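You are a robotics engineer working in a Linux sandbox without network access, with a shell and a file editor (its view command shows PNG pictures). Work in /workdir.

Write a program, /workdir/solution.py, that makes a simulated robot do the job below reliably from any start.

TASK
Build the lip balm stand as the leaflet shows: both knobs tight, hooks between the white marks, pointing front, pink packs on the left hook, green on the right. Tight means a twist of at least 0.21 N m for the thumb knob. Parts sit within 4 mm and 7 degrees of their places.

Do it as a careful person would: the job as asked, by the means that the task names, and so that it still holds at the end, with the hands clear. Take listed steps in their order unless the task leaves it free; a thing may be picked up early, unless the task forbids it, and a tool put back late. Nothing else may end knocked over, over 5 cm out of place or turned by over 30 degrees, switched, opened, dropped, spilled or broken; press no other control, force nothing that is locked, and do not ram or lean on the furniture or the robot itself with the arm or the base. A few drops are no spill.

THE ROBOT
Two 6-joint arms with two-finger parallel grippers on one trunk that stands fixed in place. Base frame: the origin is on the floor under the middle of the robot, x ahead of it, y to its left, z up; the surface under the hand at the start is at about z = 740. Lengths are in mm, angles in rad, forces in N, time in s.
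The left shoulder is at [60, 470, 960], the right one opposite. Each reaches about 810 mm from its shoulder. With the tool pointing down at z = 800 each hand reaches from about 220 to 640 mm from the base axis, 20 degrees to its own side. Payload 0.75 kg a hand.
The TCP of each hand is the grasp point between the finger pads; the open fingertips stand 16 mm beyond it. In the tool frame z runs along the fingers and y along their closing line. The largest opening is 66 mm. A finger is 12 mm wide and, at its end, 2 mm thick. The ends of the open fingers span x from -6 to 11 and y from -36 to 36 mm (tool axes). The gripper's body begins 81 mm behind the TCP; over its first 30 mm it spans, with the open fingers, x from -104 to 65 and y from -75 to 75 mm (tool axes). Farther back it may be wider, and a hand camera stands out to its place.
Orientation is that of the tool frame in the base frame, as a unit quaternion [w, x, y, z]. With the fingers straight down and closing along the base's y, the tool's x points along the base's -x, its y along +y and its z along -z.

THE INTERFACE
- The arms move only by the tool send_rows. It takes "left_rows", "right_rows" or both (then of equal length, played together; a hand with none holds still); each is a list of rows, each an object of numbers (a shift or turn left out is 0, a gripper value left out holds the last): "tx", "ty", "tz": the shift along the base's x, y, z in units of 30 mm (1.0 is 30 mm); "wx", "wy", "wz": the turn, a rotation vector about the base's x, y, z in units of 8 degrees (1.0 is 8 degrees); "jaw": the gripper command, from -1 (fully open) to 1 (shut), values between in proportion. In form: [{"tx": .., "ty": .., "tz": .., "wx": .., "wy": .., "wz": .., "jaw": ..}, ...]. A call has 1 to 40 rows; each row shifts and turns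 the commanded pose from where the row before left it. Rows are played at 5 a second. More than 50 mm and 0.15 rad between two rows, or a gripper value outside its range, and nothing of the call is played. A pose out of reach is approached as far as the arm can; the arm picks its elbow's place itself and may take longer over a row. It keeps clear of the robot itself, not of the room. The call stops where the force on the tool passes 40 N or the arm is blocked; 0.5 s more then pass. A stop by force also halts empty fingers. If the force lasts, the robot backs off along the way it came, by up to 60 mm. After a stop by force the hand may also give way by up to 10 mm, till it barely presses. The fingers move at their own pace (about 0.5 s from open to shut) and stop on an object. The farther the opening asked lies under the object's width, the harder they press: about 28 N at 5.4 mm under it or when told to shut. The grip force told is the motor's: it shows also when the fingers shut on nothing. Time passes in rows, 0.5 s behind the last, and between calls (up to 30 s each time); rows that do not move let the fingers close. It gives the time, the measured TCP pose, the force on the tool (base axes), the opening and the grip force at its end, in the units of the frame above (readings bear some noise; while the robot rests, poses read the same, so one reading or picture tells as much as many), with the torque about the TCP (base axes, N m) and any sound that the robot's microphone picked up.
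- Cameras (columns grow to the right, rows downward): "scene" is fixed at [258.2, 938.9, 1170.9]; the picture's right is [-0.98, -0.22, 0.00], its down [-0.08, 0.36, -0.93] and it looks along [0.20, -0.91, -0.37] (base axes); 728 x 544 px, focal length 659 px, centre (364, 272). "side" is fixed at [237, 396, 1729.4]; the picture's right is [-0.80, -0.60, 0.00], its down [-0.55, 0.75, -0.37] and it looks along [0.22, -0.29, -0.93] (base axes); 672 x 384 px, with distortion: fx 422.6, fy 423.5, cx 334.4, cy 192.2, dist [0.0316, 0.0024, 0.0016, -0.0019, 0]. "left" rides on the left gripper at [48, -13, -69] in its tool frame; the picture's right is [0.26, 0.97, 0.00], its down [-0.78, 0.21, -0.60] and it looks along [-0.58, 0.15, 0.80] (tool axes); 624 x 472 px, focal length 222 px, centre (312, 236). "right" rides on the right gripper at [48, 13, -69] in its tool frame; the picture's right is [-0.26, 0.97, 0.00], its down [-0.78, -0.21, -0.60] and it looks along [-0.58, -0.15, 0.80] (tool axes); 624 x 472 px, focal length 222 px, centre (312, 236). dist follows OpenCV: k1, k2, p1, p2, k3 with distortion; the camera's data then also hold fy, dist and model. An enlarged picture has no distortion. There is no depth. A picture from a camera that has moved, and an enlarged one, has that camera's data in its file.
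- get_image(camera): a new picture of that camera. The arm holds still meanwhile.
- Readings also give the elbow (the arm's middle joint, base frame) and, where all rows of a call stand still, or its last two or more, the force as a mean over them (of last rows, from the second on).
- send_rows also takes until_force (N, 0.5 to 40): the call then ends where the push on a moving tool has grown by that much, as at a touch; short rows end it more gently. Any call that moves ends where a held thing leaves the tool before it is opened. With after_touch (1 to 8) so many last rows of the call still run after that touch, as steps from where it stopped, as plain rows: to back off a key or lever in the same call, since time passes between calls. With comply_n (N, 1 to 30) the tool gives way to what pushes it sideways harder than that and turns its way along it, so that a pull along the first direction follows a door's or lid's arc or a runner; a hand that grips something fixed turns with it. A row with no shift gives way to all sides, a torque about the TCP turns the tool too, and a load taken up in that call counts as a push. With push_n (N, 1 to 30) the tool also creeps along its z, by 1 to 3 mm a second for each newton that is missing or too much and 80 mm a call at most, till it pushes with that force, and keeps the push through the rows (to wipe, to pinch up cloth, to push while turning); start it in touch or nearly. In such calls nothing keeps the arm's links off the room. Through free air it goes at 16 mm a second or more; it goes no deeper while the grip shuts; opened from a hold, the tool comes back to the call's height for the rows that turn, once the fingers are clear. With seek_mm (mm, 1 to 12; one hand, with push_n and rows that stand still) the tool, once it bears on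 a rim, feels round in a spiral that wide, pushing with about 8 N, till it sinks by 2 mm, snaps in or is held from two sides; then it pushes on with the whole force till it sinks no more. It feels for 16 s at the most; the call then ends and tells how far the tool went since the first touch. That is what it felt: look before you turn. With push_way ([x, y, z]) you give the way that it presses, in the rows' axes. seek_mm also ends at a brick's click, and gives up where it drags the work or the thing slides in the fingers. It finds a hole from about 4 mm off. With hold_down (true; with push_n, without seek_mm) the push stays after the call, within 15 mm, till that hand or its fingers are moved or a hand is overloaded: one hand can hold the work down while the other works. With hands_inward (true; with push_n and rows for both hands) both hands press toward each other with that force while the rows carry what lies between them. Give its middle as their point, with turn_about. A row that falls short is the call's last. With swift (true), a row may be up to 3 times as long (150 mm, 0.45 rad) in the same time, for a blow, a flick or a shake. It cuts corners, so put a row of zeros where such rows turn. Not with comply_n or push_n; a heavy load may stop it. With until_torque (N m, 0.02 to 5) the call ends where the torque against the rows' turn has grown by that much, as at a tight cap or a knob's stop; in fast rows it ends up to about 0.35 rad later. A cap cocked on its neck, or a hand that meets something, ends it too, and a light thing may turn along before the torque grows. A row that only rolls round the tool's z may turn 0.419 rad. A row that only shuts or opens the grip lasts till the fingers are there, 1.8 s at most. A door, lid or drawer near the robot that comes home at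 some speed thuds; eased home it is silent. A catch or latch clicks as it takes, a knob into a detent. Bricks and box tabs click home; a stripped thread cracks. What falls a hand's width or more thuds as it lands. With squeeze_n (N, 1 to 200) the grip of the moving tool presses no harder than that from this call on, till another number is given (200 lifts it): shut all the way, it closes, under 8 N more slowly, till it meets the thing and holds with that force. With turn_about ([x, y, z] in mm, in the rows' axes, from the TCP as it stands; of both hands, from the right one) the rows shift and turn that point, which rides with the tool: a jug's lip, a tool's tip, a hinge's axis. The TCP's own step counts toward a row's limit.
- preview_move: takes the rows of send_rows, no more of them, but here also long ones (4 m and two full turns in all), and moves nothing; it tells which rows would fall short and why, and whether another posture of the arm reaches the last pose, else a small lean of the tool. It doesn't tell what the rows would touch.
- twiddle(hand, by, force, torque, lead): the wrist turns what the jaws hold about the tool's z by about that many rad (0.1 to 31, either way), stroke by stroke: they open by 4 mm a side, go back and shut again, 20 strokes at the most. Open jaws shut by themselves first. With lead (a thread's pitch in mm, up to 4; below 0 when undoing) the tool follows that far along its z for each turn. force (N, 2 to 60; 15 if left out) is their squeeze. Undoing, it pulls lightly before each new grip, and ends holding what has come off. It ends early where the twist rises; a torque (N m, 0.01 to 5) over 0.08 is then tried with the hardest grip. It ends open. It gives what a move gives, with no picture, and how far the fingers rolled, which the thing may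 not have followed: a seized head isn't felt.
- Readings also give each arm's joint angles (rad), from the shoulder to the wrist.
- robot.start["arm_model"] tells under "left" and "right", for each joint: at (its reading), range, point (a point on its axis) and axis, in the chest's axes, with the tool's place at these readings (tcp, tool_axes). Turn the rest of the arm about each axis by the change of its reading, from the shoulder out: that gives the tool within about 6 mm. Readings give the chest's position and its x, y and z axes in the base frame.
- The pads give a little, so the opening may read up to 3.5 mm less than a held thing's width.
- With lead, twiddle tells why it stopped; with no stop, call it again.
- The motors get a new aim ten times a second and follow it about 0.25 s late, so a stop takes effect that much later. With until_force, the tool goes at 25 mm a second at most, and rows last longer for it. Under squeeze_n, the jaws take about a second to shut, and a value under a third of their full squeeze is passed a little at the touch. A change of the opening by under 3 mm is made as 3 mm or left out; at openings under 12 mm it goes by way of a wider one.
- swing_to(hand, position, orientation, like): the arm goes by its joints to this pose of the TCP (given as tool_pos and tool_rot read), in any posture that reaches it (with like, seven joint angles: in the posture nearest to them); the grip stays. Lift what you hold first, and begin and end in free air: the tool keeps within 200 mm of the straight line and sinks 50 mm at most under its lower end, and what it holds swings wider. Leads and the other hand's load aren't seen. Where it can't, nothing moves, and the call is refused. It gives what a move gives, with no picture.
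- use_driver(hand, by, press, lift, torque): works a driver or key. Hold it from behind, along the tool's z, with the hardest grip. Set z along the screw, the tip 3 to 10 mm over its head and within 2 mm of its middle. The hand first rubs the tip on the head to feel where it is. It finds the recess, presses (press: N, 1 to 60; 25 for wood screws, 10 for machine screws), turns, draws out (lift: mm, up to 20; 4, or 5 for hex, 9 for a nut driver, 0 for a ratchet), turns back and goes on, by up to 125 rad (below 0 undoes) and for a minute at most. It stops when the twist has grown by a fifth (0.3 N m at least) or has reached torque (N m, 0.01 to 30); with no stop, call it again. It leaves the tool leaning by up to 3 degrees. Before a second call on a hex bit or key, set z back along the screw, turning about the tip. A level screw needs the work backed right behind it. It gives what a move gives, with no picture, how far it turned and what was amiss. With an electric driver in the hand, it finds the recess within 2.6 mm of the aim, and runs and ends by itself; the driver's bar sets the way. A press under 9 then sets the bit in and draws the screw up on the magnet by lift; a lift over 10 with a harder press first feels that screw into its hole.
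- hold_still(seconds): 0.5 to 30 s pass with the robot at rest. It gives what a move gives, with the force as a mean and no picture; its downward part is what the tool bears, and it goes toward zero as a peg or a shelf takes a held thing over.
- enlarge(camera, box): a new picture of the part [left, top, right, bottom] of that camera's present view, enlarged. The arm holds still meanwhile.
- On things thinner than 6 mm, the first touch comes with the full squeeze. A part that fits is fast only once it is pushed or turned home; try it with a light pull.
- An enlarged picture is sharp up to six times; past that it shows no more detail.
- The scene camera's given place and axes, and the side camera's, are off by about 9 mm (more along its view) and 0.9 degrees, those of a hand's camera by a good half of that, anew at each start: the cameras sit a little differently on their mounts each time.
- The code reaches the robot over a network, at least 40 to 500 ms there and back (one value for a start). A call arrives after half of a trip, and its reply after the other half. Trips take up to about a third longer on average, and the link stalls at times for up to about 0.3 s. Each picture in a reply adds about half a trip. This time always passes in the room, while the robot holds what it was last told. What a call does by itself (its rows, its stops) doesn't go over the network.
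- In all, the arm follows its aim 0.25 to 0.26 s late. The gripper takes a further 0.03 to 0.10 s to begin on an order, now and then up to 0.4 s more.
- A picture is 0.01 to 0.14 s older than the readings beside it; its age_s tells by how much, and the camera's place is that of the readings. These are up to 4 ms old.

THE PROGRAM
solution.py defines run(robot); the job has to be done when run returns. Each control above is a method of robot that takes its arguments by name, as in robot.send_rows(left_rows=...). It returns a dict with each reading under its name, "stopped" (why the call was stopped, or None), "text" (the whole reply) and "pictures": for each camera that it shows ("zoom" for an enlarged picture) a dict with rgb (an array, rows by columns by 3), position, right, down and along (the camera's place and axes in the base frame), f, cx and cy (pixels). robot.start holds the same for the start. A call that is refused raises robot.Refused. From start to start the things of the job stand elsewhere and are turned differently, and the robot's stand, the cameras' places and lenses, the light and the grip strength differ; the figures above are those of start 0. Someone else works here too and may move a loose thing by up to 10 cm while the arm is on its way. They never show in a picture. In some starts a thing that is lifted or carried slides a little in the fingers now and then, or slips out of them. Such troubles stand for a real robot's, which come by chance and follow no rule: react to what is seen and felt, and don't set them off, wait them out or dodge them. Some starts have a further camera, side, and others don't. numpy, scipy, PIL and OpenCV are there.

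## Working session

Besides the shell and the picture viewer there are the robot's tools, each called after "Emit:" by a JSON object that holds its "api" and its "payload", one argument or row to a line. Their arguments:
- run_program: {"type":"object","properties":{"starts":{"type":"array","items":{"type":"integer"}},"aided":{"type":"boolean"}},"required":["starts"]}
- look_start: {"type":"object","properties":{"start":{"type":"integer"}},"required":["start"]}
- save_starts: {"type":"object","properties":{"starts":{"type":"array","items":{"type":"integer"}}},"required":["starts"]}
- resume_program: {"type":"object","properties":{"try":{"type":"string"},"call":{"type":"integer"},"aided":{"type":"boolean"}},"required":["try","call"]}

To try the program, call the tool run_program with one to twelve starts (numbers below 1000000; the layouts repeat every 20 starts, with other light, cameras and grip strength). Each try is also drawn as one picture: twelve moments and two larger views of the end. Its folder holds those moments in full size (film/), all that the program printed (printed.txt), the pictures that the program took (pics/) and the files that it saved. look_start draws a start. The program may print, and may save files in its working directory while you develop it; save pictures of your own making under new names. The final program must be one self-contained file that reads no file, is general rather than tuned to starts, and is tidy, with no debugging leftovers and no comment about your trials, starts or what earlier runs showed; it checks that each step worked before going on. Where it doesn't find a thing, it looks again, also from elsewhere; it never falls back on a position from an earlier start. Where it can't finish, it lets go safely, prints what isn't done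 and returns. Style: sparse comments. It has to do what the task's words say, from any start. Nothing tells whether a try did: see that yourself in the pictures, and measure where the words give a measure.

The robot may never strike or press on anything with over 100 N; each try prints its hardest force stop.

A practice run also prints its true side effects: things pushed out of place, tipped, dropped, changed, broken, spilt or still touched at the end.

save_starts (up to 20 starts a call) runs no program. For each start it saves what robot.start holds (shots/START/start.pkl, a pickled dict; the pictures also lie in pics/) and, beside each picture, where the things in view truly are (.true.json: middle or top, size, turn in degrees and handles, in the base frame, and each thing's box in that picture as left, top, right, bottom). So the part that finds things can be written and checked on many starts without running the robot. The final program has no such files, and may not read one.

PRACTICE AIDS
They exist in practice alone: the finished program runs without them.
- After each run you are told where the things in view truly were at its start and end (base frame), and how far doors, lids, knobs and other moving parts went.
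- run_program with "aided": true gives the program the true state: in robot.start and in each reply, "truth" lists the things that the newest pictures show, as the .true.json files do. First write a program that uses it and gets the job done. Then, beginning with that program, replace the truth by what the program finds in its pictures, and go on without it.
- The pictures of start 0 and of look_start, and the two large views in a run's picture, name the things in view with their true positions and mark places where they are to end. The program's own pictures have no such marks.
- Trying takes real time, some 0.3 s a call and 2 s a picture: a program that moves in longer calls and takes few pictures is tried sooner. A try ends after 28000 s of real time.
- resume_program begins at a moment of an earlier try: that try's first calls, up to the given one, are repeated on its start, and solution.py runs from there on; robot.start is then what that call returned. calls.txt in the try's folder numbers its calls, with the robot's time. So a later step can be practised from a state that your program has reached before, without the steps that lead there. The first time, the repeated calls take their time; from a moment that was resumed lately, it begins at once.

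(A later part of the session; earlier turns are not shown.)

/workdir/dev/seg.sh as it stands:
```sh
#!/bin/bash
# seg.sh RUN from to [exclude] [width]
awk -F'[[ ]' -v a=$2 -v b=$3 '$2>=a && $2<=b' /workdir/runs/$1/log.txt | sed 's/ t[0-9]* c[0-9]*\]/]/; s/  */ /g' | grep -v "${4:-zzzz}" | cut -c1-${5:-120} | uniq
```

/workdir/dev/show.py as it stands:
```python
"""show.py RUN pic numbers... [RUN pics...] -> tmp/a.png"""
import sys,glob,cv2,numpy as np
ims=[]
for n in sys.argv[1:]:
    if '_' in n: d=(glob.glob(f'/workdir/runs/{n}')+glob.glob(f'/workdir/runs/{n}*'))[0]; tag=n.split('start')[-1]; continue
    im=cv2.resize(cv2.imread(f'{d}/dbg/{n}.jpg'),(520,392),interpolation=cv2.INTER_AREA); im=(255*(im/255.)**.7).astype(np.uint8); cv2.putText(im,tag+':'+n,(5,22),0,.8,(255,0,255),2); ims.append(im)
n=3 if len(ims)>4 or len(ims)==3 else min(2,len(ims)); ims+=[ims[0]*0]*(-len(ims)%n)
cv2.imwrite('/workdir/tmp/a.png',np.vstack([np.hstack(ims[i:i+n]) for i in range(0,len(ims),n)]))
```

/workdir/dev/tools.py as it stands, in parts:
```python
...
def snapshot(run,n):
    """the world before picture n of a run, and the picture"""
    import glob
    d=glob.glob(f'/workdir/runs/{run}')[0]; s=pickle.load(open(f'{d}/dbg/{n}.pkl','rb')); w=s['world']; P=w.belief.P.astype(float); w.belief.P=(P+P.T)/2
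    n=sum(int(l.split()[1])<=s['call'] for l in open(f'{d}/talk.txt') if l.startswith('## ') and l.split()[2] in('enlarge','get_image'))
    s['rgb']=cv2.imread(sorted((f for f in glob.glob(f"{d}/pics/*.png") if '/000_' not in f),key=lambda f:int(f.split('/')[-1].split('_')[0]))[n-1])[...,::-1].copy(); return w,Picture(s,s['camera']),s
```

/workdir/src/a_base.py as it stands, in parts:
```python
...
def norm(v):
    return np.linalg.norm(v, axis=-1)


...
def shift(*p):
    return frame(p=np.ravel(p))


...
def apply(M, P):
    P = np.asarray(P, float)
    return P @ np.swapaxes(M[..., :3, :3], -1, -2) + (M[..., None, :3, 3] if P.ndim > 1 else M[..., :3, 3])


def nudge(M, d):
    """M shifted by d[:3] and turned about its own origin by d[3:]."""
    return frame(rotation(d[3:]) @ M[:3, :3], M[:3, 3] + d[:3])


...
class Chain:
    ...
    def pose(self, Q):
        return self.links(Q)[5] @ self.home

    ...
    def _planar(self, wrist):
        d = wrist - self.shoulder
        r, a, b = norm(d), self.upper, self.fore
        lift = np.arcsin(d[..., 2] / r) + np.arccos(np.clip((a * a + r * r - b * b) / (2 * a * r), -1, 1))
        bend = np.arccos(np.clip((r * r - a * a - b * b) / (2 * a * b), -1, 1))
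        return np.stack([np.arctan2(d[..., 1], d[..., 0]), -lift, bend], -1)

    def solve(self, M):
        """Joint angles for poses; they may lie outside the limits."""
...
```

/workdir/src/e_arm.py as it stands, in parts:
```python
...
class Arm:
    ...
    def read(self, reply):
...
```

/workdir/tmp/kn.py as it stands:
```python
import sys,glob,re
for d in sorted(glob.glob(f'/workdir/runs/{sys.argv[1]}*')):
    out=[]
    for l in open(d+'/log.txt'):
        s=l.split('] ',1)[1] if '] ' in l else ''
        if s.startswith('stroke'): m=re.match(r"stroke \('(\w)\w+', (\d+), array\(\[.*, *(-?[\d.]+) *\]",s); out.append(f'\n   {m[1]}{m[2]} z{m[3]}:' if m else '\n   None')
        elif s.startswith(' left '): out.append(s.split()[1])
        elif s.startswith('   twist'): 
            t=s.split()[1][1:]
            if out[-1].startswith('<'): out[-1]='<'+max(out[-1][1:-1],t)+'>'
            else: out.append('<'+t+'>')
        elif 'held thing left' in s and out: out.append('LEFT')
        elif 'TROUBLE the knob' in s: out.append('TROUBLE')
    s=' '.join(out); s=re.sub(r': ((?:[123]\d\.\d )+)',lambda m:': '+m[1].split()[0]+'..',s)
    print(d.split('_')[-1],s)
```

```bash
cd /workdir; dev/seg.sh 043_start48 717 802 "zzz" 140 | grep -v "^$" | awk 'NR<60' | grep "pic\|STOP\|DRAG" | cut -c1-100 | head -40; grep -n "770 t" -A8 runs/043_start52/log.txt | cut -c1-200 | head -24
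```

```text
[717] DRAG [485.8 184.3 740.1] -131.4 ('left', array([-98., 30., 62.]), array([ 0.6, 0.6, -0.5]), '[
[720] pic158 left x1.3 foot q0.72 n242 z1.6 d[0.1 0.7 -0.2 | -0.1 -0.1 -0.1]
[737] STOP send_rows stopped in row 2 (left hand): the arm was blocked (hand on something outside); 
[741] pic159 left x1.6 foot q0.63 n257 z3.0 d[14.3 3.9 1.2 | 0.8 -3.7 -0.3]
[742] pic160 scene x3.6 foot q0.65 n242 z2.0 d[0.7 0.9 -2.0 | -0.0 0.1 0.2]
[742] DRAGGED [482.3 186.2 740.1] -131.0
[742] DRAG [482.3 186.2 740.1] -131.0 ('left', array([-98., 30., 62.]), array([ 0.6, 0.6, -0.5]), '[
[744] pic161 left x1.2 foot q0.69 n241 z1.6 d[-0.7 0.2 0.5 | -0.1 -0.1 -0.1]
[760] STOP send_rows stopped in row 2 (left hand): the arm was blocked (hand on something outside); 
[764] pic162 left x1.6 foot q0.61 n257 z2.7 d[12.1 3.6 0.4 | 0.5 -2.9 -0.2]
[765] pic163 scene x3.6 foot q0.68 n244 z1.3 d[0.5 0.6 -1.3 | -0.0 0.2 0.1]
[765] DRAGGED [477.1 187.6 740.1] -129.6
[765] DRAG [477.1 187.6 740.1] -129.6 ('left', array([-98., 30., 62.]), array([ 0.6, 0.6, -0.5]), '[
[767] pic164 left x1.2 foot q0.70 n241 z1.6 d[-0.7 -0.4 -0.0 | 0.0 -0.1 -0.1]
[794] pic165 left x1.5 foot q0.18 n253 z1.5 d[6.7 2.0 1.7 | 0.2 -1.3 -0.1]
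[794] pic165 left x1.5 foot q0.28 n272 z4.3 d[15.9 2.3 28.7 | 3.0 -15.2 0.6]
[794] pic165 left x1.5 foot q0.31 n264 z3.6 d[31.8 11.3 63.0 | -4.1 15.0 -1.1]
[794] NOTSEEN foot pic 165
[795] pic166 scene x3.6 foot q0.25 n201 z3.1 d[-5.9 -5.6 12.8 | -0.1 -2.9 -1.3]
[795] pic166 scene x3.6 foot q0.26 n231 z2.3 d[-30.4 -17.1 16.1 | 0.7 9.7 4.2]
[795] pic166 scene x3.6 foot q0.25 n236 z2.1 d[-29.5 -15.1 32.3 | 0.4 9.9 4.6]
[795] NOTSEEN foot pic 166
[796] pic167 right x3.7 foot q0.25 n210 z2.4 d[-2.6 -5.7 -7.2 | 0.3 3.3 -4.0]
[796] pic167 right x3.7 foot q0.57 n229 z3.8 d[-0.1 34.3 17.8 | -1.7 -12.3 17.5]
[798] pic168 right x2.7 foot q0.26 n266 z2.0 d[12.3 -0.9 -9.4 | 0.7 1.1 -0.3]
[798] pic168 right x2.7 foot q0.61 n273 z1.9 d[22.6 -10.1 -14.6 | 2.3 1.3 1.7]
[800] pic169 right x1.9 foot q0.72 n239 z3.0 d[5.6 4.9 3.0 | -0.9 -0.3 0.5]
[800] DRAGGED [443.4 165.2 739.9] -130.3
[800] DRAG [443.4 165.2 739.9] -130.3 ('left', array([98., 30., 62.]), array([ 0.8, 0.3, -0.5]), '[4
860:[770 t1130 c96]  grip right 0 -> 30.8
861-[783 t1141 c96]  grip right 43 -> 42.9
862-[785 t1143 c96]   pic161 scene x6.0 bar q0.76 n232 z0.9 d[0.6 -0.0 0.1 | -0.1 -0.3 0.0]
863-[785 t1143 c96]   pic161 scene x6.0 post q0.97 n76 z0.6 d[0.5 0.0 -0.1 | 0.1 -0.1 0.2]
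864-[785 t1143 c96]   pic161 scene x6.0 knob q0.74 n177 z0.2 d[-0.0 0.1 0.0 | -0.1 -0.0 -0.0]
865-[785 t1143 c96]  survey knob sigma [0.1 0.3 0.2 | 0.3 0.2 0.1] abs[ 7.8  5.8 -0.1] rel[-0.5  0.4 -0.1]
866-[785 t1143 c96]  left -0.6 twist [np.float64(0.02), np.float64(-0.05)]
867-[786 t1145 c96]  settle right [0.1 0.1 -0.2 | -0.2 -0.3 0.1]
868-[787 t1146 c96]  grip right 0 -> 30.2
```

```bash
cd /workdir; python3 dev/show.py 043_start48 158 160 163 164 166 169; grep -n "blocked" runs/043_start52/log.txt | cut -c1-200
```

```text
(no output)
```

View /workdir/tmp/a.png

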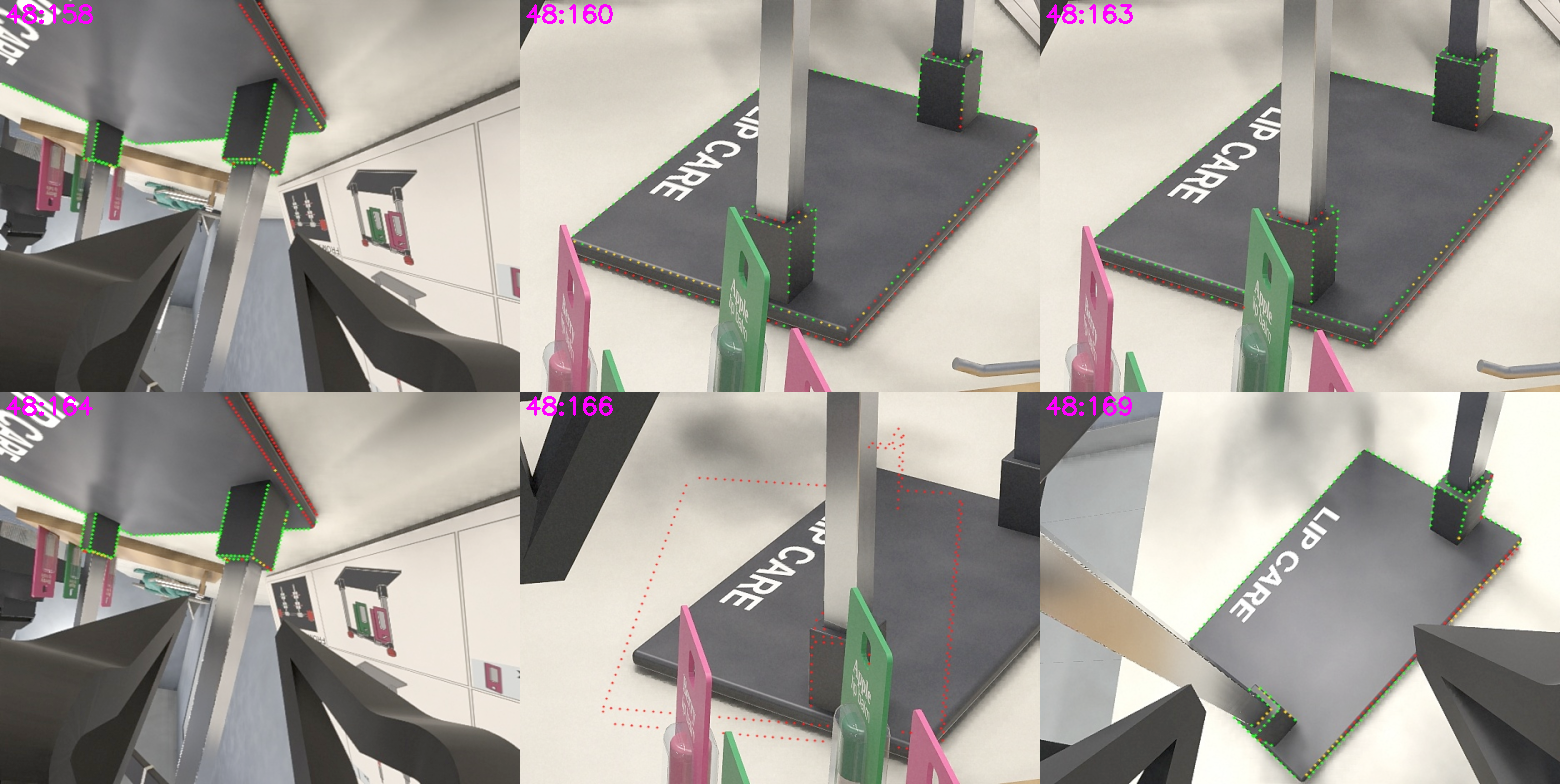

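```bash
cd /workdir; grep -n "blocked" runs/04[0-3]*/log.txt | cut -c1-120; cat dev/ed.py; python3 tmp/kn.py 043 2>&1 | tail -30 | cut -c1-220
```

```text
runs/043_start48/log.txt:826:[737 t1248 c98] STOP send_rows stopped in row 2 (left hand): the arm was blocked (hand on s
runs/043_start48/log.txt:838:[760 t1280 c99] STOP send_rows stopped in row 2 (left hand): the arm was blocked (hand on s
runs/043_start53/log.txt:987:[770 t1235 c112] STOP send_rows stopped in row 24 (left hand): the arm was blocked; the com
def sub(fn,a,b,n=1):
    fn='/workdir/src/'+fn if '/' not in fn else fn
    s=open(fn).read(); assert a in s,(fn,a); open(fn,'w').write(s.replace(a,b) if n==0 else s.replace(a,b,n))
def span(fn,a,b,new):
    """replace from the start of a up to (not including) b; b=None means the end"""
    fn='/workdir/src/'+fn if '/' not in fn else fn
    s=open(fn).read(); i=s.index(a); j=s.index(b,i+1) if b else len(s); open(fn,'w').write(s[:i]+new+s[j:])
start43 
   r12 z-0.77: 33.4..9.1 4.4 3.0 2.1 0.9 0.2 -0.7 -0.9 -1.7 <.43> -1.9 <.42> -2.0 
   l20 z-0.94: 34.9..5.8 3.4 1.4 0.9 0.2 -0.2 -0.7 <.55> -1.6 <.49> -1.8
start45 
   l19 z-0.94: 35.2..7.8 5.2 2.5 1.5 0.6 0.3 -0.3 <.43> -1.1 <.46> -1.4 
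   l12 z-0.77: 34.6..7.1 7.0 5.2 4.7 2.6 0.8 0.0 -0.1 -0.9 -1.8 -2.5 <.28> -2.0 <.39> -2.8 <.42> -2.6
start46 
   l18 z-0.98: 33.3..9.6 6.2 4.5 1.9 1.1 -0.2 -0.6 -2.4 -2.6 -2.6 -3.3 <.42> -3.5 <.51> -3.6 
   l15 z-0.77: 35.7..8.0 4.4 1.6 2.3 1.2 -0.0 -0.2 -0.5 <.29> -0.6 <.46> -0.4
start47 
   l17 z-0.98: 34.6..6.7 4.0 2.2 1.5 0.6 -0.7 -1.2 <.52> -1.3 <.42> -1.0 
   l13 z-0.77: 36.4..7.6 5.4 4.0 2.8 2.0 0.7 0.3 -0.6 -1.2 -0.8 <.36> -0.8
start48 
   l44 z-1.: 34.5..6.8 3.1 2.4 -0.5 -0.6 -1.0 -1.7 <.47> -1.3 <.50> -1.7 
   l16 z-0.77: 35.7..7.8 5.6 3.5 2.5 0.9 -0.5 -1.7 -2.0 -2.3 <.43> -2.2 <.30> -2.3
start49 
   l44 z-1.: 36.5..6.6 2.4 1.3 1.0 -0.3 -0.8 -2.0 <.35> -1.9 <.45> -1.0 
   l19 z-0.87: 34.5..6.8 4.7 2.1 1.4 1.0 0.8 0.4 -0.6 <.52> -1.0 <.44> -1.1
start51 
   l44 z-1.: 36.6..7.1 3.2 2.6 0.8 -0.3 -0.9 <.43> -0.4 <.47> 0.0 
   l10 z-0.77: 35.6..6.7 6.3 4.9 3.2 2.4 0.8 0.8 -0.2 0.2 <.28> -1.5 <.41> -1.6 <.43> -0.8
start52 
   l16 z-0.87: 36.4..6.1 4.8 2.5 1.4 0.5 -0.3 -1.0 <.39> -2.1 -2.6 <.35> -3.2 <.43> -3.2 <.47> -3.2 
   r16 z-0.94: 33.1..8.2 4.5 2.6 2.3 1.9 0.1 -0.2 -0.6 -1.2 -2.8 -3.3 -3.7 <.47> -2.4 <.56> -3.4
start53 
   l44 z-1.: 35.8..5.0 3.0 2.7 2.2 1.5 0.3 -0.1 -1.9 -2.8 <.49> -3.1 <.52> -2.6 
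   l14 z-0.87: 35.6..7.6 7.7 4.6 3.0 3.8 2.6 0.6 -0.3 -1.3 -2.0 <.27> -2.1 <.42> -1.2 <.50> -0.0
start54 
   l44 z-1.: 37.1..7.4 2.3 0.5 -1.5 -1.3 -2.2 <.46> -2.6 <.46> -2.4 
   l12 z-0.77: 37.1..9.9 5.5 3.6 2.6 1.6 0.9 0.1 -0.6 <.35> -0.6 <.46> -0.9 <.42> -0.7
```

```bash
cd /workdir; cat tmp/kn2.py | head -30; python3 tmp/kn2.py 043 2>&1 | tail -40 | cut -c1-240; dev/seg.sh 043_start53 760 780 "zzz" 200
```

```text
"""true knob turn per creep stroke vs twist readings"""
import sys,glob,re,pickle; sys.path.insert(0,'/workdir/dev')
from tools import *
for d in sorted(glob.glob(f'/workdir/runs/{sys.argv[1]}*')):
    talk={}; 
    for blk in open(d+'/talk.txt').read().split('## ')[1:]:
        talk[int(blk.split()[0])]=blk
    pic=None; out=[]; last=None; lastcall=0; hand='left'; which=None
    for l in open(d+'/log.txt'):
        m=re.match(r'\[(\d+) ',l)
        if not m: continue
        call=int(m[1]); s=l.split('] ',1)[1]
        m=re.match(r'\s+pic(\d+) ',s)
        if m: pic=int(m[1])
        if s.startswith('stroke'):
            m=re.match(r"stroke \('(\w+)', (\d+), array\(\[.*, *(-?[\d.]+) *\]",s); hand=m[1]; out.append(f'\n  {hand[0]} z{m[3]}:'); last=None
        if s.startswith(' left '):
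            left=float(s.split()[1]); sn=pickle.load(open(f'{d}/dbg/{pic}.pkl','rb')); T=sn['truth']; c=sn['points'].mean(0)
            near=lambda n:min((t for t in T if t['name']==n),key=lambda t:norm(np.array(t['centre'][:2])-c[:2]),default=None)
            k,p=near('thumb knob'),near('cross bar')
            if k and p and left<7:
                y=k['yaw']-p['yaw']
                tw=[]
                for n in range(lastcall,call):
                    b=talk.get(n,'')
                    if f"'{hand}_rows': 1}}" in b:
                        tq=re.search(hand+r'_torque: (\[.*?\])',b); ro=re.search(hand+r'_tool_rot: (\[.*?\])',b)
                        if tq: q=eval(ro[1]); tw.append(-np.array(eval(tq[1]))@Rotation.from_quat(q[1:]+q[:1]).as_matrix()[:,2])
                if last is not None: out.append(f"{(last-y+20)%360-20:.0f}/{np.max(tw)*100 if tw else 0:.0f}({left:.1f})")
                last=y
start40 
  l z-1.: 47/10(1.2) 43/11(-0.6) 45/10(-0.2) 45/10(-0.2) 45/31(-1.9) 6/46(-0.5) 1/48(-0.5) 
  l z-0.77: 108/-16(2.0) 45/19(0.5) 43/7(-0.3) 44/9(-0.7) 47/13(-1.1) 45/9(-2.0) 33/37(-0.9) 4/43(-4.1) 2/38(-1.8) 4/37(-2.1)
start41 
  l z-1.: 45/10(0.8) 44/9(-1.2) 47/9(-1.0) 44/8(-0.8) 42/23(-1.7) 8/43(-2.0) 0/42(-1.9) 
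  l z-0.87: 108/1(3.3) 62/-11(2.5) 47/8(0.6) 44/6(-0.1) 46/4(0.0) 45/7(-0.7) 47/11(-0.7) 45/5(-1.3) 26/51(-1.3) 3/45(-1.2)
start43 
  r z-0.77: 86/-2(3.0) 45/10(2.1) 47/14(0.9) 46/11(0.2) 42/7(-0.7) 46/13(-0.9) 47/13(-1.7) 35/43(-1.9) 5/41(-2.0) 
  l z-0.94: 145/6(3.4) 69/-3(1.4) 45/16(0.9) 45/11(0.2) 46/23(-0.2) 45/25(-0.7) 21/55(-1.6) 3/49(-1.8)
start45 
  l z-0.94: 140/10(2.5) 46/9(1.5) 46/12(0.6) 45/10(0.3) 45/13(-0.3) 42/43(-1.1) 1/46(-1.4) 
  l z-0.77: 86/-0(4.7) 86/9(2.6) 46/13(0.8) 48/13(0.0) 46/13(-0.1) 45/12(-0.9) 47/14(-1.8) 46/14(-2.5) 28/28(-2.0) 3/39(-2.8) 7/42(-2.6)
start46 
  l z-0.98: 131/-4(4.5) 130/8(1.9) 46/8(1.1) 44/8(-0.2) 45/11(-0.6) 47/7(-2.4) 46/6(-2.6) 45/8(-2.6) 46/9(-3.3) 23/42(-3.5) 1/51(-3.6) 
  l z-0.77: 110/-8(1.6) 45/15(2.3) 44/8(1.2) 47/9(-0.0) 47/12(-0.2) 45/15(-0.5) 25/29(-0.6) 0/46(-0.4)
start47 
  l z-0.98: 124/-2(4.0) 108/3(2.2) 46/7(1.5) 45/5(0.6) 44/9(-0.7) 46/7(-1.2) 44/52(-1.3) 0/42(-1.0) 
  l z-0.77: 92/-2(4.0) 93/-1(2.8) 46/5(2.0) 48/-1(0.7) 42/10(0.3) 44/8(-0.6) 44/3(-1.2) 17/25(-0.8) 8/36(-0.8)
start48 
  l z-1.: 262/-6(3.1) 53/3(2.4) 44/9(-0.5) 46/10(-0.6) 44/12(-1.0) 46/12(-1.7) 23/47(-1.3) 1/50(-1.7) 
  l z-0.77: 118/9(3.5) 78/1(2.5) 39/7(0.9) 45/5(-0.5) 47/6(-1.7) 47/12(-2.0) 31/15(-2.3) 26/43(-2.2) 1/30(-2.3)
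start49 
  l z-1.: 253/-6(2.4) 46/11(1.3) 47/10(1.0) 45/13(-0.3) 46/13(-0.8) 46/9(-2.0) 30/35(-1.9) 6/45(-1.0) 
  l z-0.87: 139/-11(4.7) 137/-2(2.1) 46/13(1.4) 46/7(1.0) 46/7(0.8) 47/11(0.4) 47/10(-0.6) 13/52(-1.0) 4/45(-1.1)
start51 
  l z-1.: 53/-1(2.6) 46/10(0.8) 46/8(-0.3) 46/10(-0.9) 40/43(-0.4) 1/47(0.0) 
  l z-0.77: 69/-3(6.3) 71/-3(4.9) 69/-2(3.2) 62/-4(2.4) 48/3(0.8) 45/18(0.8) 43/12(-0.2) 47/15(0.2) 45/28(-1.5) 10/41(-1.6) 9/43(-0.8)
start52 
  l z-0.87: 115/6(4.8) 116/12(2.5) 47/5(1.4) 46/12(0.5) 45/13(-0.3) 45/9(-1.0) 54/39(-2.1) 44/21(-2.6) 38/35(-3.2) 6/43(-3.2) 0/47(-3.2) 
  r z-0.94: 116/19(2.6) 45/14(2.3) 47/13(1.9) 46/17(0.1) 46/10(-0.2) 47/13(-0.6) 47/14(-1.2) 45/15(-2.8) 46/13(-3.3) 47/19(-3.7) 31/47(-2.4) 1/56(-3.4)
start53 
  l z-1.: 161/-4(3.0) 45/-2(2.7) 46/12(2.2) 47/9(1.5) 42/9(0.3) 45/10(-0.1) 46/7(-1.9) 46/12(-2.8) 39/49(-3.1) 3/52(-2.6) 
  l z-0.87: 100/14(3.0) 47/-4(3.8) 92/9(2.6) 46/17(0.6) 46/23(-0.3) 45/17(-1.3) 44/23(-2.0) 46/27(-2.1) 10/42(-1.2) 0/50(-0.0)
start54 
  l z-1.: 45/9(0.5) 45/8(-1.5) 46/10(-1.3) 45/9(-2.2) 35/46(-2.6) 2/46(-2.4) 
  l z-0.77: 86/-6(3.6) 85/3(2.6) 45/11(1.6) 49/10(0.9) 46/7(0.1) 44/22(-0.6) 28/35(-0.6) 2/46(-0.9) 0/42(-0.7)
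[760] pic188 right x2.6 hook q0.75 n200 z2.9 d[-1.0 0.1 0.1 | 0.0 0.1 0.0]
[760] survey hook sigma [0.5 0.3 0.3 | 0.3 0.2 0.2] abs[ 3. 3.4 -0.5]
[761] settle right [0.6 -0.5 0.3 | 0.3 0.0 0.0]
[763] settle right [-0.4 -0.3 -0.8 | -0.3 0.2 -0.0]
[764] grip right 0 -> 3.4
[766] LIFTED
[767] pic189 right x2.7 hook q0.90 n58 z2.3 d[0.7 -0.2 -2.3 | 2.2 2.2 -1.5]
[768] travel left [ 465. -112. 935.] err [0.8 -3.6 -0.8 | 2.6 1.4 0.6]
[769] pic190 left x3.2 hook q0.69 n238 z2.7 d[-0.7 0.4 2.2 | 0.6 -1.9 -1.4]
[769] survey hook sigma [0.6 0.4 0.4 | 0.4 0.3 0.2] abs[ 1.4 2.3 -0.1]
[769] plan hook 5.1 right at[ -1. -68. -7.] z[-0.8 0.3 -0.5] y[-0.5 0.1 0.9] -> at[0. 0. 1.] z[ 0.5 0. -0.9] y[ 0. -1. 0.] H[ 422. 1. 1147.]
[770] STOP send_rows stopped in row 24 (left hand): the arm was blocked; the commanded pose is now the measured one 
[771] SHY left
[774] travel right [ 391. -27. 1080.] err [-1.2 -1.1 -12.0 | 0.2 0.7 -1.2]
[775] pic191 scene x4.5 hook q0.66 n240 z0.8 d[-1.2 0.5 0.1 | 0.1 -0.2 -0.3]
[775] survey hook sigma [0.6 0.4 0.8 | 0.3 0.2 0.4] abs[-1. 2.2 0.8]
[776] travel left [ 408. 53. 1119.] err [0.6 -0.3 -4.1 | 0.1 0.2 -0.4]
[777] pic192 left x2.4 hook q0.70 n235 z2.6 d[0.4 0.4 1.4 | -0.4 -0.1 -0.1]
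[777] survey hook sigma [0.2 0.3 0.1 | 0.2 0.2 0.3] abs[-1.4 2.1 1.4]
```

```bash
cd /workdir; python3 - <<'E'
t=open('/workdir/runs/043_start53/talk.txt').read().split('## ')
for b in t[1:]:
    n=int(b.split()[0])
    if n in (767,768,770,771,772):
        print(b.split('\n')[0][:100]); print('\n'.join(l for l in b.split('\n') if l.startswith(('left_joint','left_tool_pos','left_ft','left_torque','left_elbow','right_tool_pos','right_elbow','stopped','Stopped')) or 'blocked' in l)[:700])
E
sed -n '/^class Chain/,$p' src/a_base.py
```

```text
767 enlarge {'camera': 'right', 'box': [211, 155, 442, 330]}

768 send_rows {'left_rows': 16}
left_tool_pos: [463.0, -116.0, 937.2]
left_ft_force: [6.3, -9.9, 6.8]
left_torque: [0.32, 0.12, 0.07]
left_joint angles: [0.99, 1.232, 0.0, 0.031, -0.077, 1.218, 1.11]
left_elbow: [225.9, 217.1, 1004.0]
right_tool_pos: [480.8, -168.4, 841.1]
right_elbow: [248.0, -387.2, 1186.0]
770 send_rows {'left_rows': 24}
left_tool_pos: [449.6, 174.0, 1153.8]
left_ft_force: [5.6, -4.5, 6.5]
left_torque: [-0.19, -0.17, -0.07]
left_joint angles: [0.66, 0.752, 0.0, 0.03, -0.03, 2.211, 0.703]
left_elbow: [256.1, 318.2, 1138.1]
right_tool_pos: [480.5, -168.1, 842.4]
right_elbow: [246.9, -387.1, 1186.9]
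stopped in row 24 (left hand): the arm was blocked; the commanded pose is now the measured one
771 send_rows {'left_rows': 8}
left_tool_pos: [435.8, 105.3, 1091.8]
left_ft_force: [10.3, -10.0, 12.7]
left_torque: [-0.12, -0.2, 0.08]
left_joint angles: [0.768, 0.874, 0.0, 0.035, 0.009, 2.14, 0.541]
left_elbow: [252.9, 284.1, 1106.9]
right_tool_pos: [480.6, -168.2, 842.4]
right_elbow: [246.9, -387.1, 1186.9]
772 send_rows {'left_rows': 14}
left_tool_pos: [274.0, 348.8, 1090.1]
left_ft_force: [8.7, -5.8, 6.0]
left_torque: [0.19, 0.19, 0.04]
left_joint angles: [0.511, -0.377, 0.0, 1.852, 0.003, 1.655, 0.543]
left_elbow: [12.0, 496.9, 1261.0]
right_tool_pos: [480.6, -168.2, 842.4]
right_elbow: [246.9, -387.1, 1186.9]
class Chain:
    """Kinematics of one arm. The wrist is always kept bent to the same side."""
    JOINTS = [0, 1, 3, 4, 5, 6]

    def __init__(self, start, hand):
        model = start["arm_model"][hand]
        chest = frame(np.array(start["chest axes"]).T, start["chest position"])
        self.at = np.array(model["at"])[self.JOINTS]
        self.points = apply(chest, np.array(model["point"])[self.JOINTS])
        self.axes = unit(np.array(model["axis"])[self.JOINTS] @ chest[:3, :3].T)
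        self.home = chest @ frame(rotation(turn_of(np.array(model["tool_axes"]).T)), model["tcp"])
        self.least, self.most = (np.array(model["range"])[self.JOINTS] + [0.01, -0.01]).T
        self.least[[2, 4]] = 0.15, 0.1
        self.low, self.high = self.least + [0.05, 0.05, 0.27, 0.05, 0.15, 0.05], self.most - 0.05
        self.high[2] = 2.55
        self.shoulder, self.elbow, self.wrist = self.points[[1, 2, 4]]
        self.offset = apply(inverse(self.home), self.wrist)
        self.upper, self.fore = norm(self.elbow - self.shoulder), norm(self.wrist - self.elbow)
        self.skews = [skew(a) for a in self.axes]

    def links(self, Q, count=6):
        """How each link has moved from the model's own posture."""
        Q = np.asarray(Q, float)
        out = []
        for i, K in enumerate(self.skews[:count]):
            a = (Q[..., i] - self.at[i])[..., None, None]
            M = np.zeros(Q.shape[:-1] + (4, 4))
            M[..., :3, :3] = np.eye(3) + np.sin(a) * K + (1 - np.cos(a)) * (K @ K)
            M[..., :3, 3] = self.points[i] - M[..., :3, :3] @ self.points[i]
            M[..., 3, 3] = 1
            out.append(out[-1] @ M if out else M)
        return out

    def pose(self, Q):
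        return self.links(Q)[5] @ self.home

    def jacobian(self, q):
        L = np.array(self.links(q))
        M = L[5] @ self.home
        axes = (L[:, :3, :3] @ self.axes[:, :, None])[..., 0]
        points = (L[:, :3, :3] @ self.points[:, :, None])[..., 0] + L[:, :3, 3]
        return M, np.vstack([np.cross(axes, M[:3, 3] - points).T, axes.T])

    def _planar(self, wrist):
        d = wrist - self.shoulder
        r, a, b = norm(d), self.upper, self.fore
        lift = np.arcsin(d[..., 2] / r) + np.arccos(np.clip((a * a + r * r - b * b) / (2 * a * r), -1, 1))
        bend = np.arccos(np.clip((r * r - a * a - b * b) / (2 * a * b), -1, 1))
        return np.stack([np.arctan2(d[..., 1], d[..., 0]), -lift, bend], -1)

    def solve(self, M):
        """Joint angles for poses; they may lie outside the limits."""
        M = np.asarray(M)
        side = unit(np.cross(Z, self.wrist - self.shoulder))
        signs = np.sign([self.axes[0] @ Z, self.axes[1] @ side, self.axes[2] @ side])
        Q = np.zeros(M.shape[:-2] + (6,))
        Q[..., :3] = self.at[:3] + signs * (self._planar(apply(M, self.offset)) - self._planar(self.wrist))
        roll, pitch = self.axes[3], self.axes[4]
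        basis, bent = np.c_[roll, pitch, np.cross(roll, pitch)], rotation(pitch * self.at[4])
        R = inverse(self.links(Q, 3)[2])[..., :3, :3] @ M[..., :3, :3] @ self.home[:3, :3].T @ bent
        R = basis.T @ R @ basis
        sense = np.sign(self.axes[5] @ bent @ roll)
        Q[..., 3] = wrap(self.at[3] + np.arctan2(R[..., 1, 0], -R[..., 2, 0]))
        Q[..., 4] = np.arccos(np.clip(R[..., 0, 0], -1, 1))
        Q[..., 5] = wrap(self.at[5] + sense * np.arctan2(R[..., 0, 1], R[..., 0, 2]))
        return Q

    def slack(self, Q):
        """The least distance of any joint from the limits that plans keep to."""
        return np.minimum(Q - self.low, self.high - Q).min(-1)

    def follows(self, Q):
        return ((Q > self.least) & (Q < self.most)).all() and np.abs(np.diff(Q, axis=0)).max() < 0.5
```

```bash
cd /workdir; export OMP_NUM_THREADS=1; python3 - <<'E'
import sys,pickle
sys.path[:0]=['dev','src']
from tools import *
w,p,s=snapshot('043_start53',189); a=w.arms[0]; c=a.chain
print(c.at, c._planar(c.wrist), c.upper,c.fore,c.least,c.low,c.high); print('q before',a.q.round(3), 'aim',c.solve(a.aim).round(3))
w,p,s=snapshot('043_start53',190); a=w.arms[0]
print('q',a.q.round(3),'aim',c.solve(a.aim).round(3), norm(apply(a.aim,c.offset)-c.shoulder), norm(apply(c.pose(a.q),c.offset)-c.shoulder), a.servo.x.round(3))
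M=shift(.8,-3.6,-.8); g=nudge(a.pose,-np.r_[.8,-3.6,-.8,np.radians([2.6,1.4,.6])]); print('goal',a.solve(g).round(3))
import glob,re
for d in sorted(glob.glob('runs/043_start*')):
    v=[eval(m)[3] for m in re.findall(r'_joint angles: (\[.*?\])',open(d+'/talk.txt').read())]
    print(d,np.sort(v)[[0,2,5,20]])
E
```

```text
[0.45 0.21 1.48 0.   1.46 0.45] [-0.45 -1.17  1.29] 305.8489332987774 300.0213992367878 [-3.04 -1.81  0.15 -3.04  0.1  -3.04] [-2.99 -1.76  0.42 -2.99  0.25 -2.99] [2.99 1.16 2.55 2.99 2.14 2.99]
q before [ 0.95  0.94  0.2  -0.45  1.7   0.98] aim [ 0.94  0.91  0.2  -0.45  1.7   0.97]
q [ 0.99  1.23  0.03 -0.08  1.22  1.11] aim [ 0.97  0.93  0.64 -0.07  0.85  1.12] 591.1420048678058 603.852525936837 [ 0.  0.  0.  0.  0.  0. -0. -0.  0.  0. -0. -0.  0.  0.  0.  0.  0.  0.]
goal [ 0.98  0.94  0.63 -0.08  0.86  1.12]
runs/043_start40 [0.46 0.47 0.48 0.5 ]
runs/043_start41 [0.48 0.48 0.48 0.54]
runs/043_start43 [0.35 0.39 0.39 0.51]
runs/043_start45 [0.52 0.53 0.53 0.55]
runs/043_start46 [0.33 0.51 0.53 0.53]
runs/043_start47 [0.29 0.5  0.51 0.54]
runs/043_start48 [0.4  0.49 0.5  0.51]
runs/043_start49 [0.28 0.45 0.46 0.56]
runs/043_start51 [0.52 0.53 0.54 0.56]
runs/043_start52 [0.41 0.51 0.52 0.56]
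runs/043_start53 [0.03 0.04 0.2  0.36]
runs/043_start54 [0.43 0.44 0.45 0.48]
```

```bash
cd /workdir; export OMP_NUM_THREADS=1; python3 - <<'E'
import glob,re
for d in sorted(glob.glob('runs/04[03]_start*')):
    log=open(d+'/log.txt').read().split('\n'); last=None
    for b in open(d+'/talk.txt').read().split('## ')[1:]:
        n=int(b.split()[0])
        for h,m in re.findall(r'(\w+)_joint angles: (\[.*?\])',b):
            v=eval(m)[3]
            if v<0.36 and h+'_rows' in b.split('\n')[0]: print(d[5:],n,h,v,[l.split('] ')[1][:90] for l in log if l.startswith(f'[{n} ')][:1])
E
```

```text
043_start43 562 left 0.351 [' travel left [ 517.  149. 1038.']
043_start46 204 left 0.325 [' travel left [ 532.  187. 1040.']
043_start47 207 left 0.293 [' travel left [ 571.  261. 1038.']
043_start49 460 left 0.278 [' travel left [ 479.   84. 1035.']
043_start53 627 left 0.351 []
043_start53 643 left 0.358 []
043_start53 646 left 0.354 []
043_start53 662 left 0.326 [' grip left 0 -> 30.4']
043_start53 747 left 0.353 [' settle left [-0.5 -0.7 -0.1 | 0.1 -0.0 0.3]']
043_start53 748 left 0.347 [' grip left 0 -> 30.7']
043_start53 755 left 0.199 []
043_start53 768 left 0.031 [' travel left [ 465. -112.  935.']
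043_start53 770 left 0.03 ['STOP send_rows stopped in row 24 (left hand): the arm was blocked; the commanded pose is n']
043_start53 771 left 0.035 ['SHY left']
```

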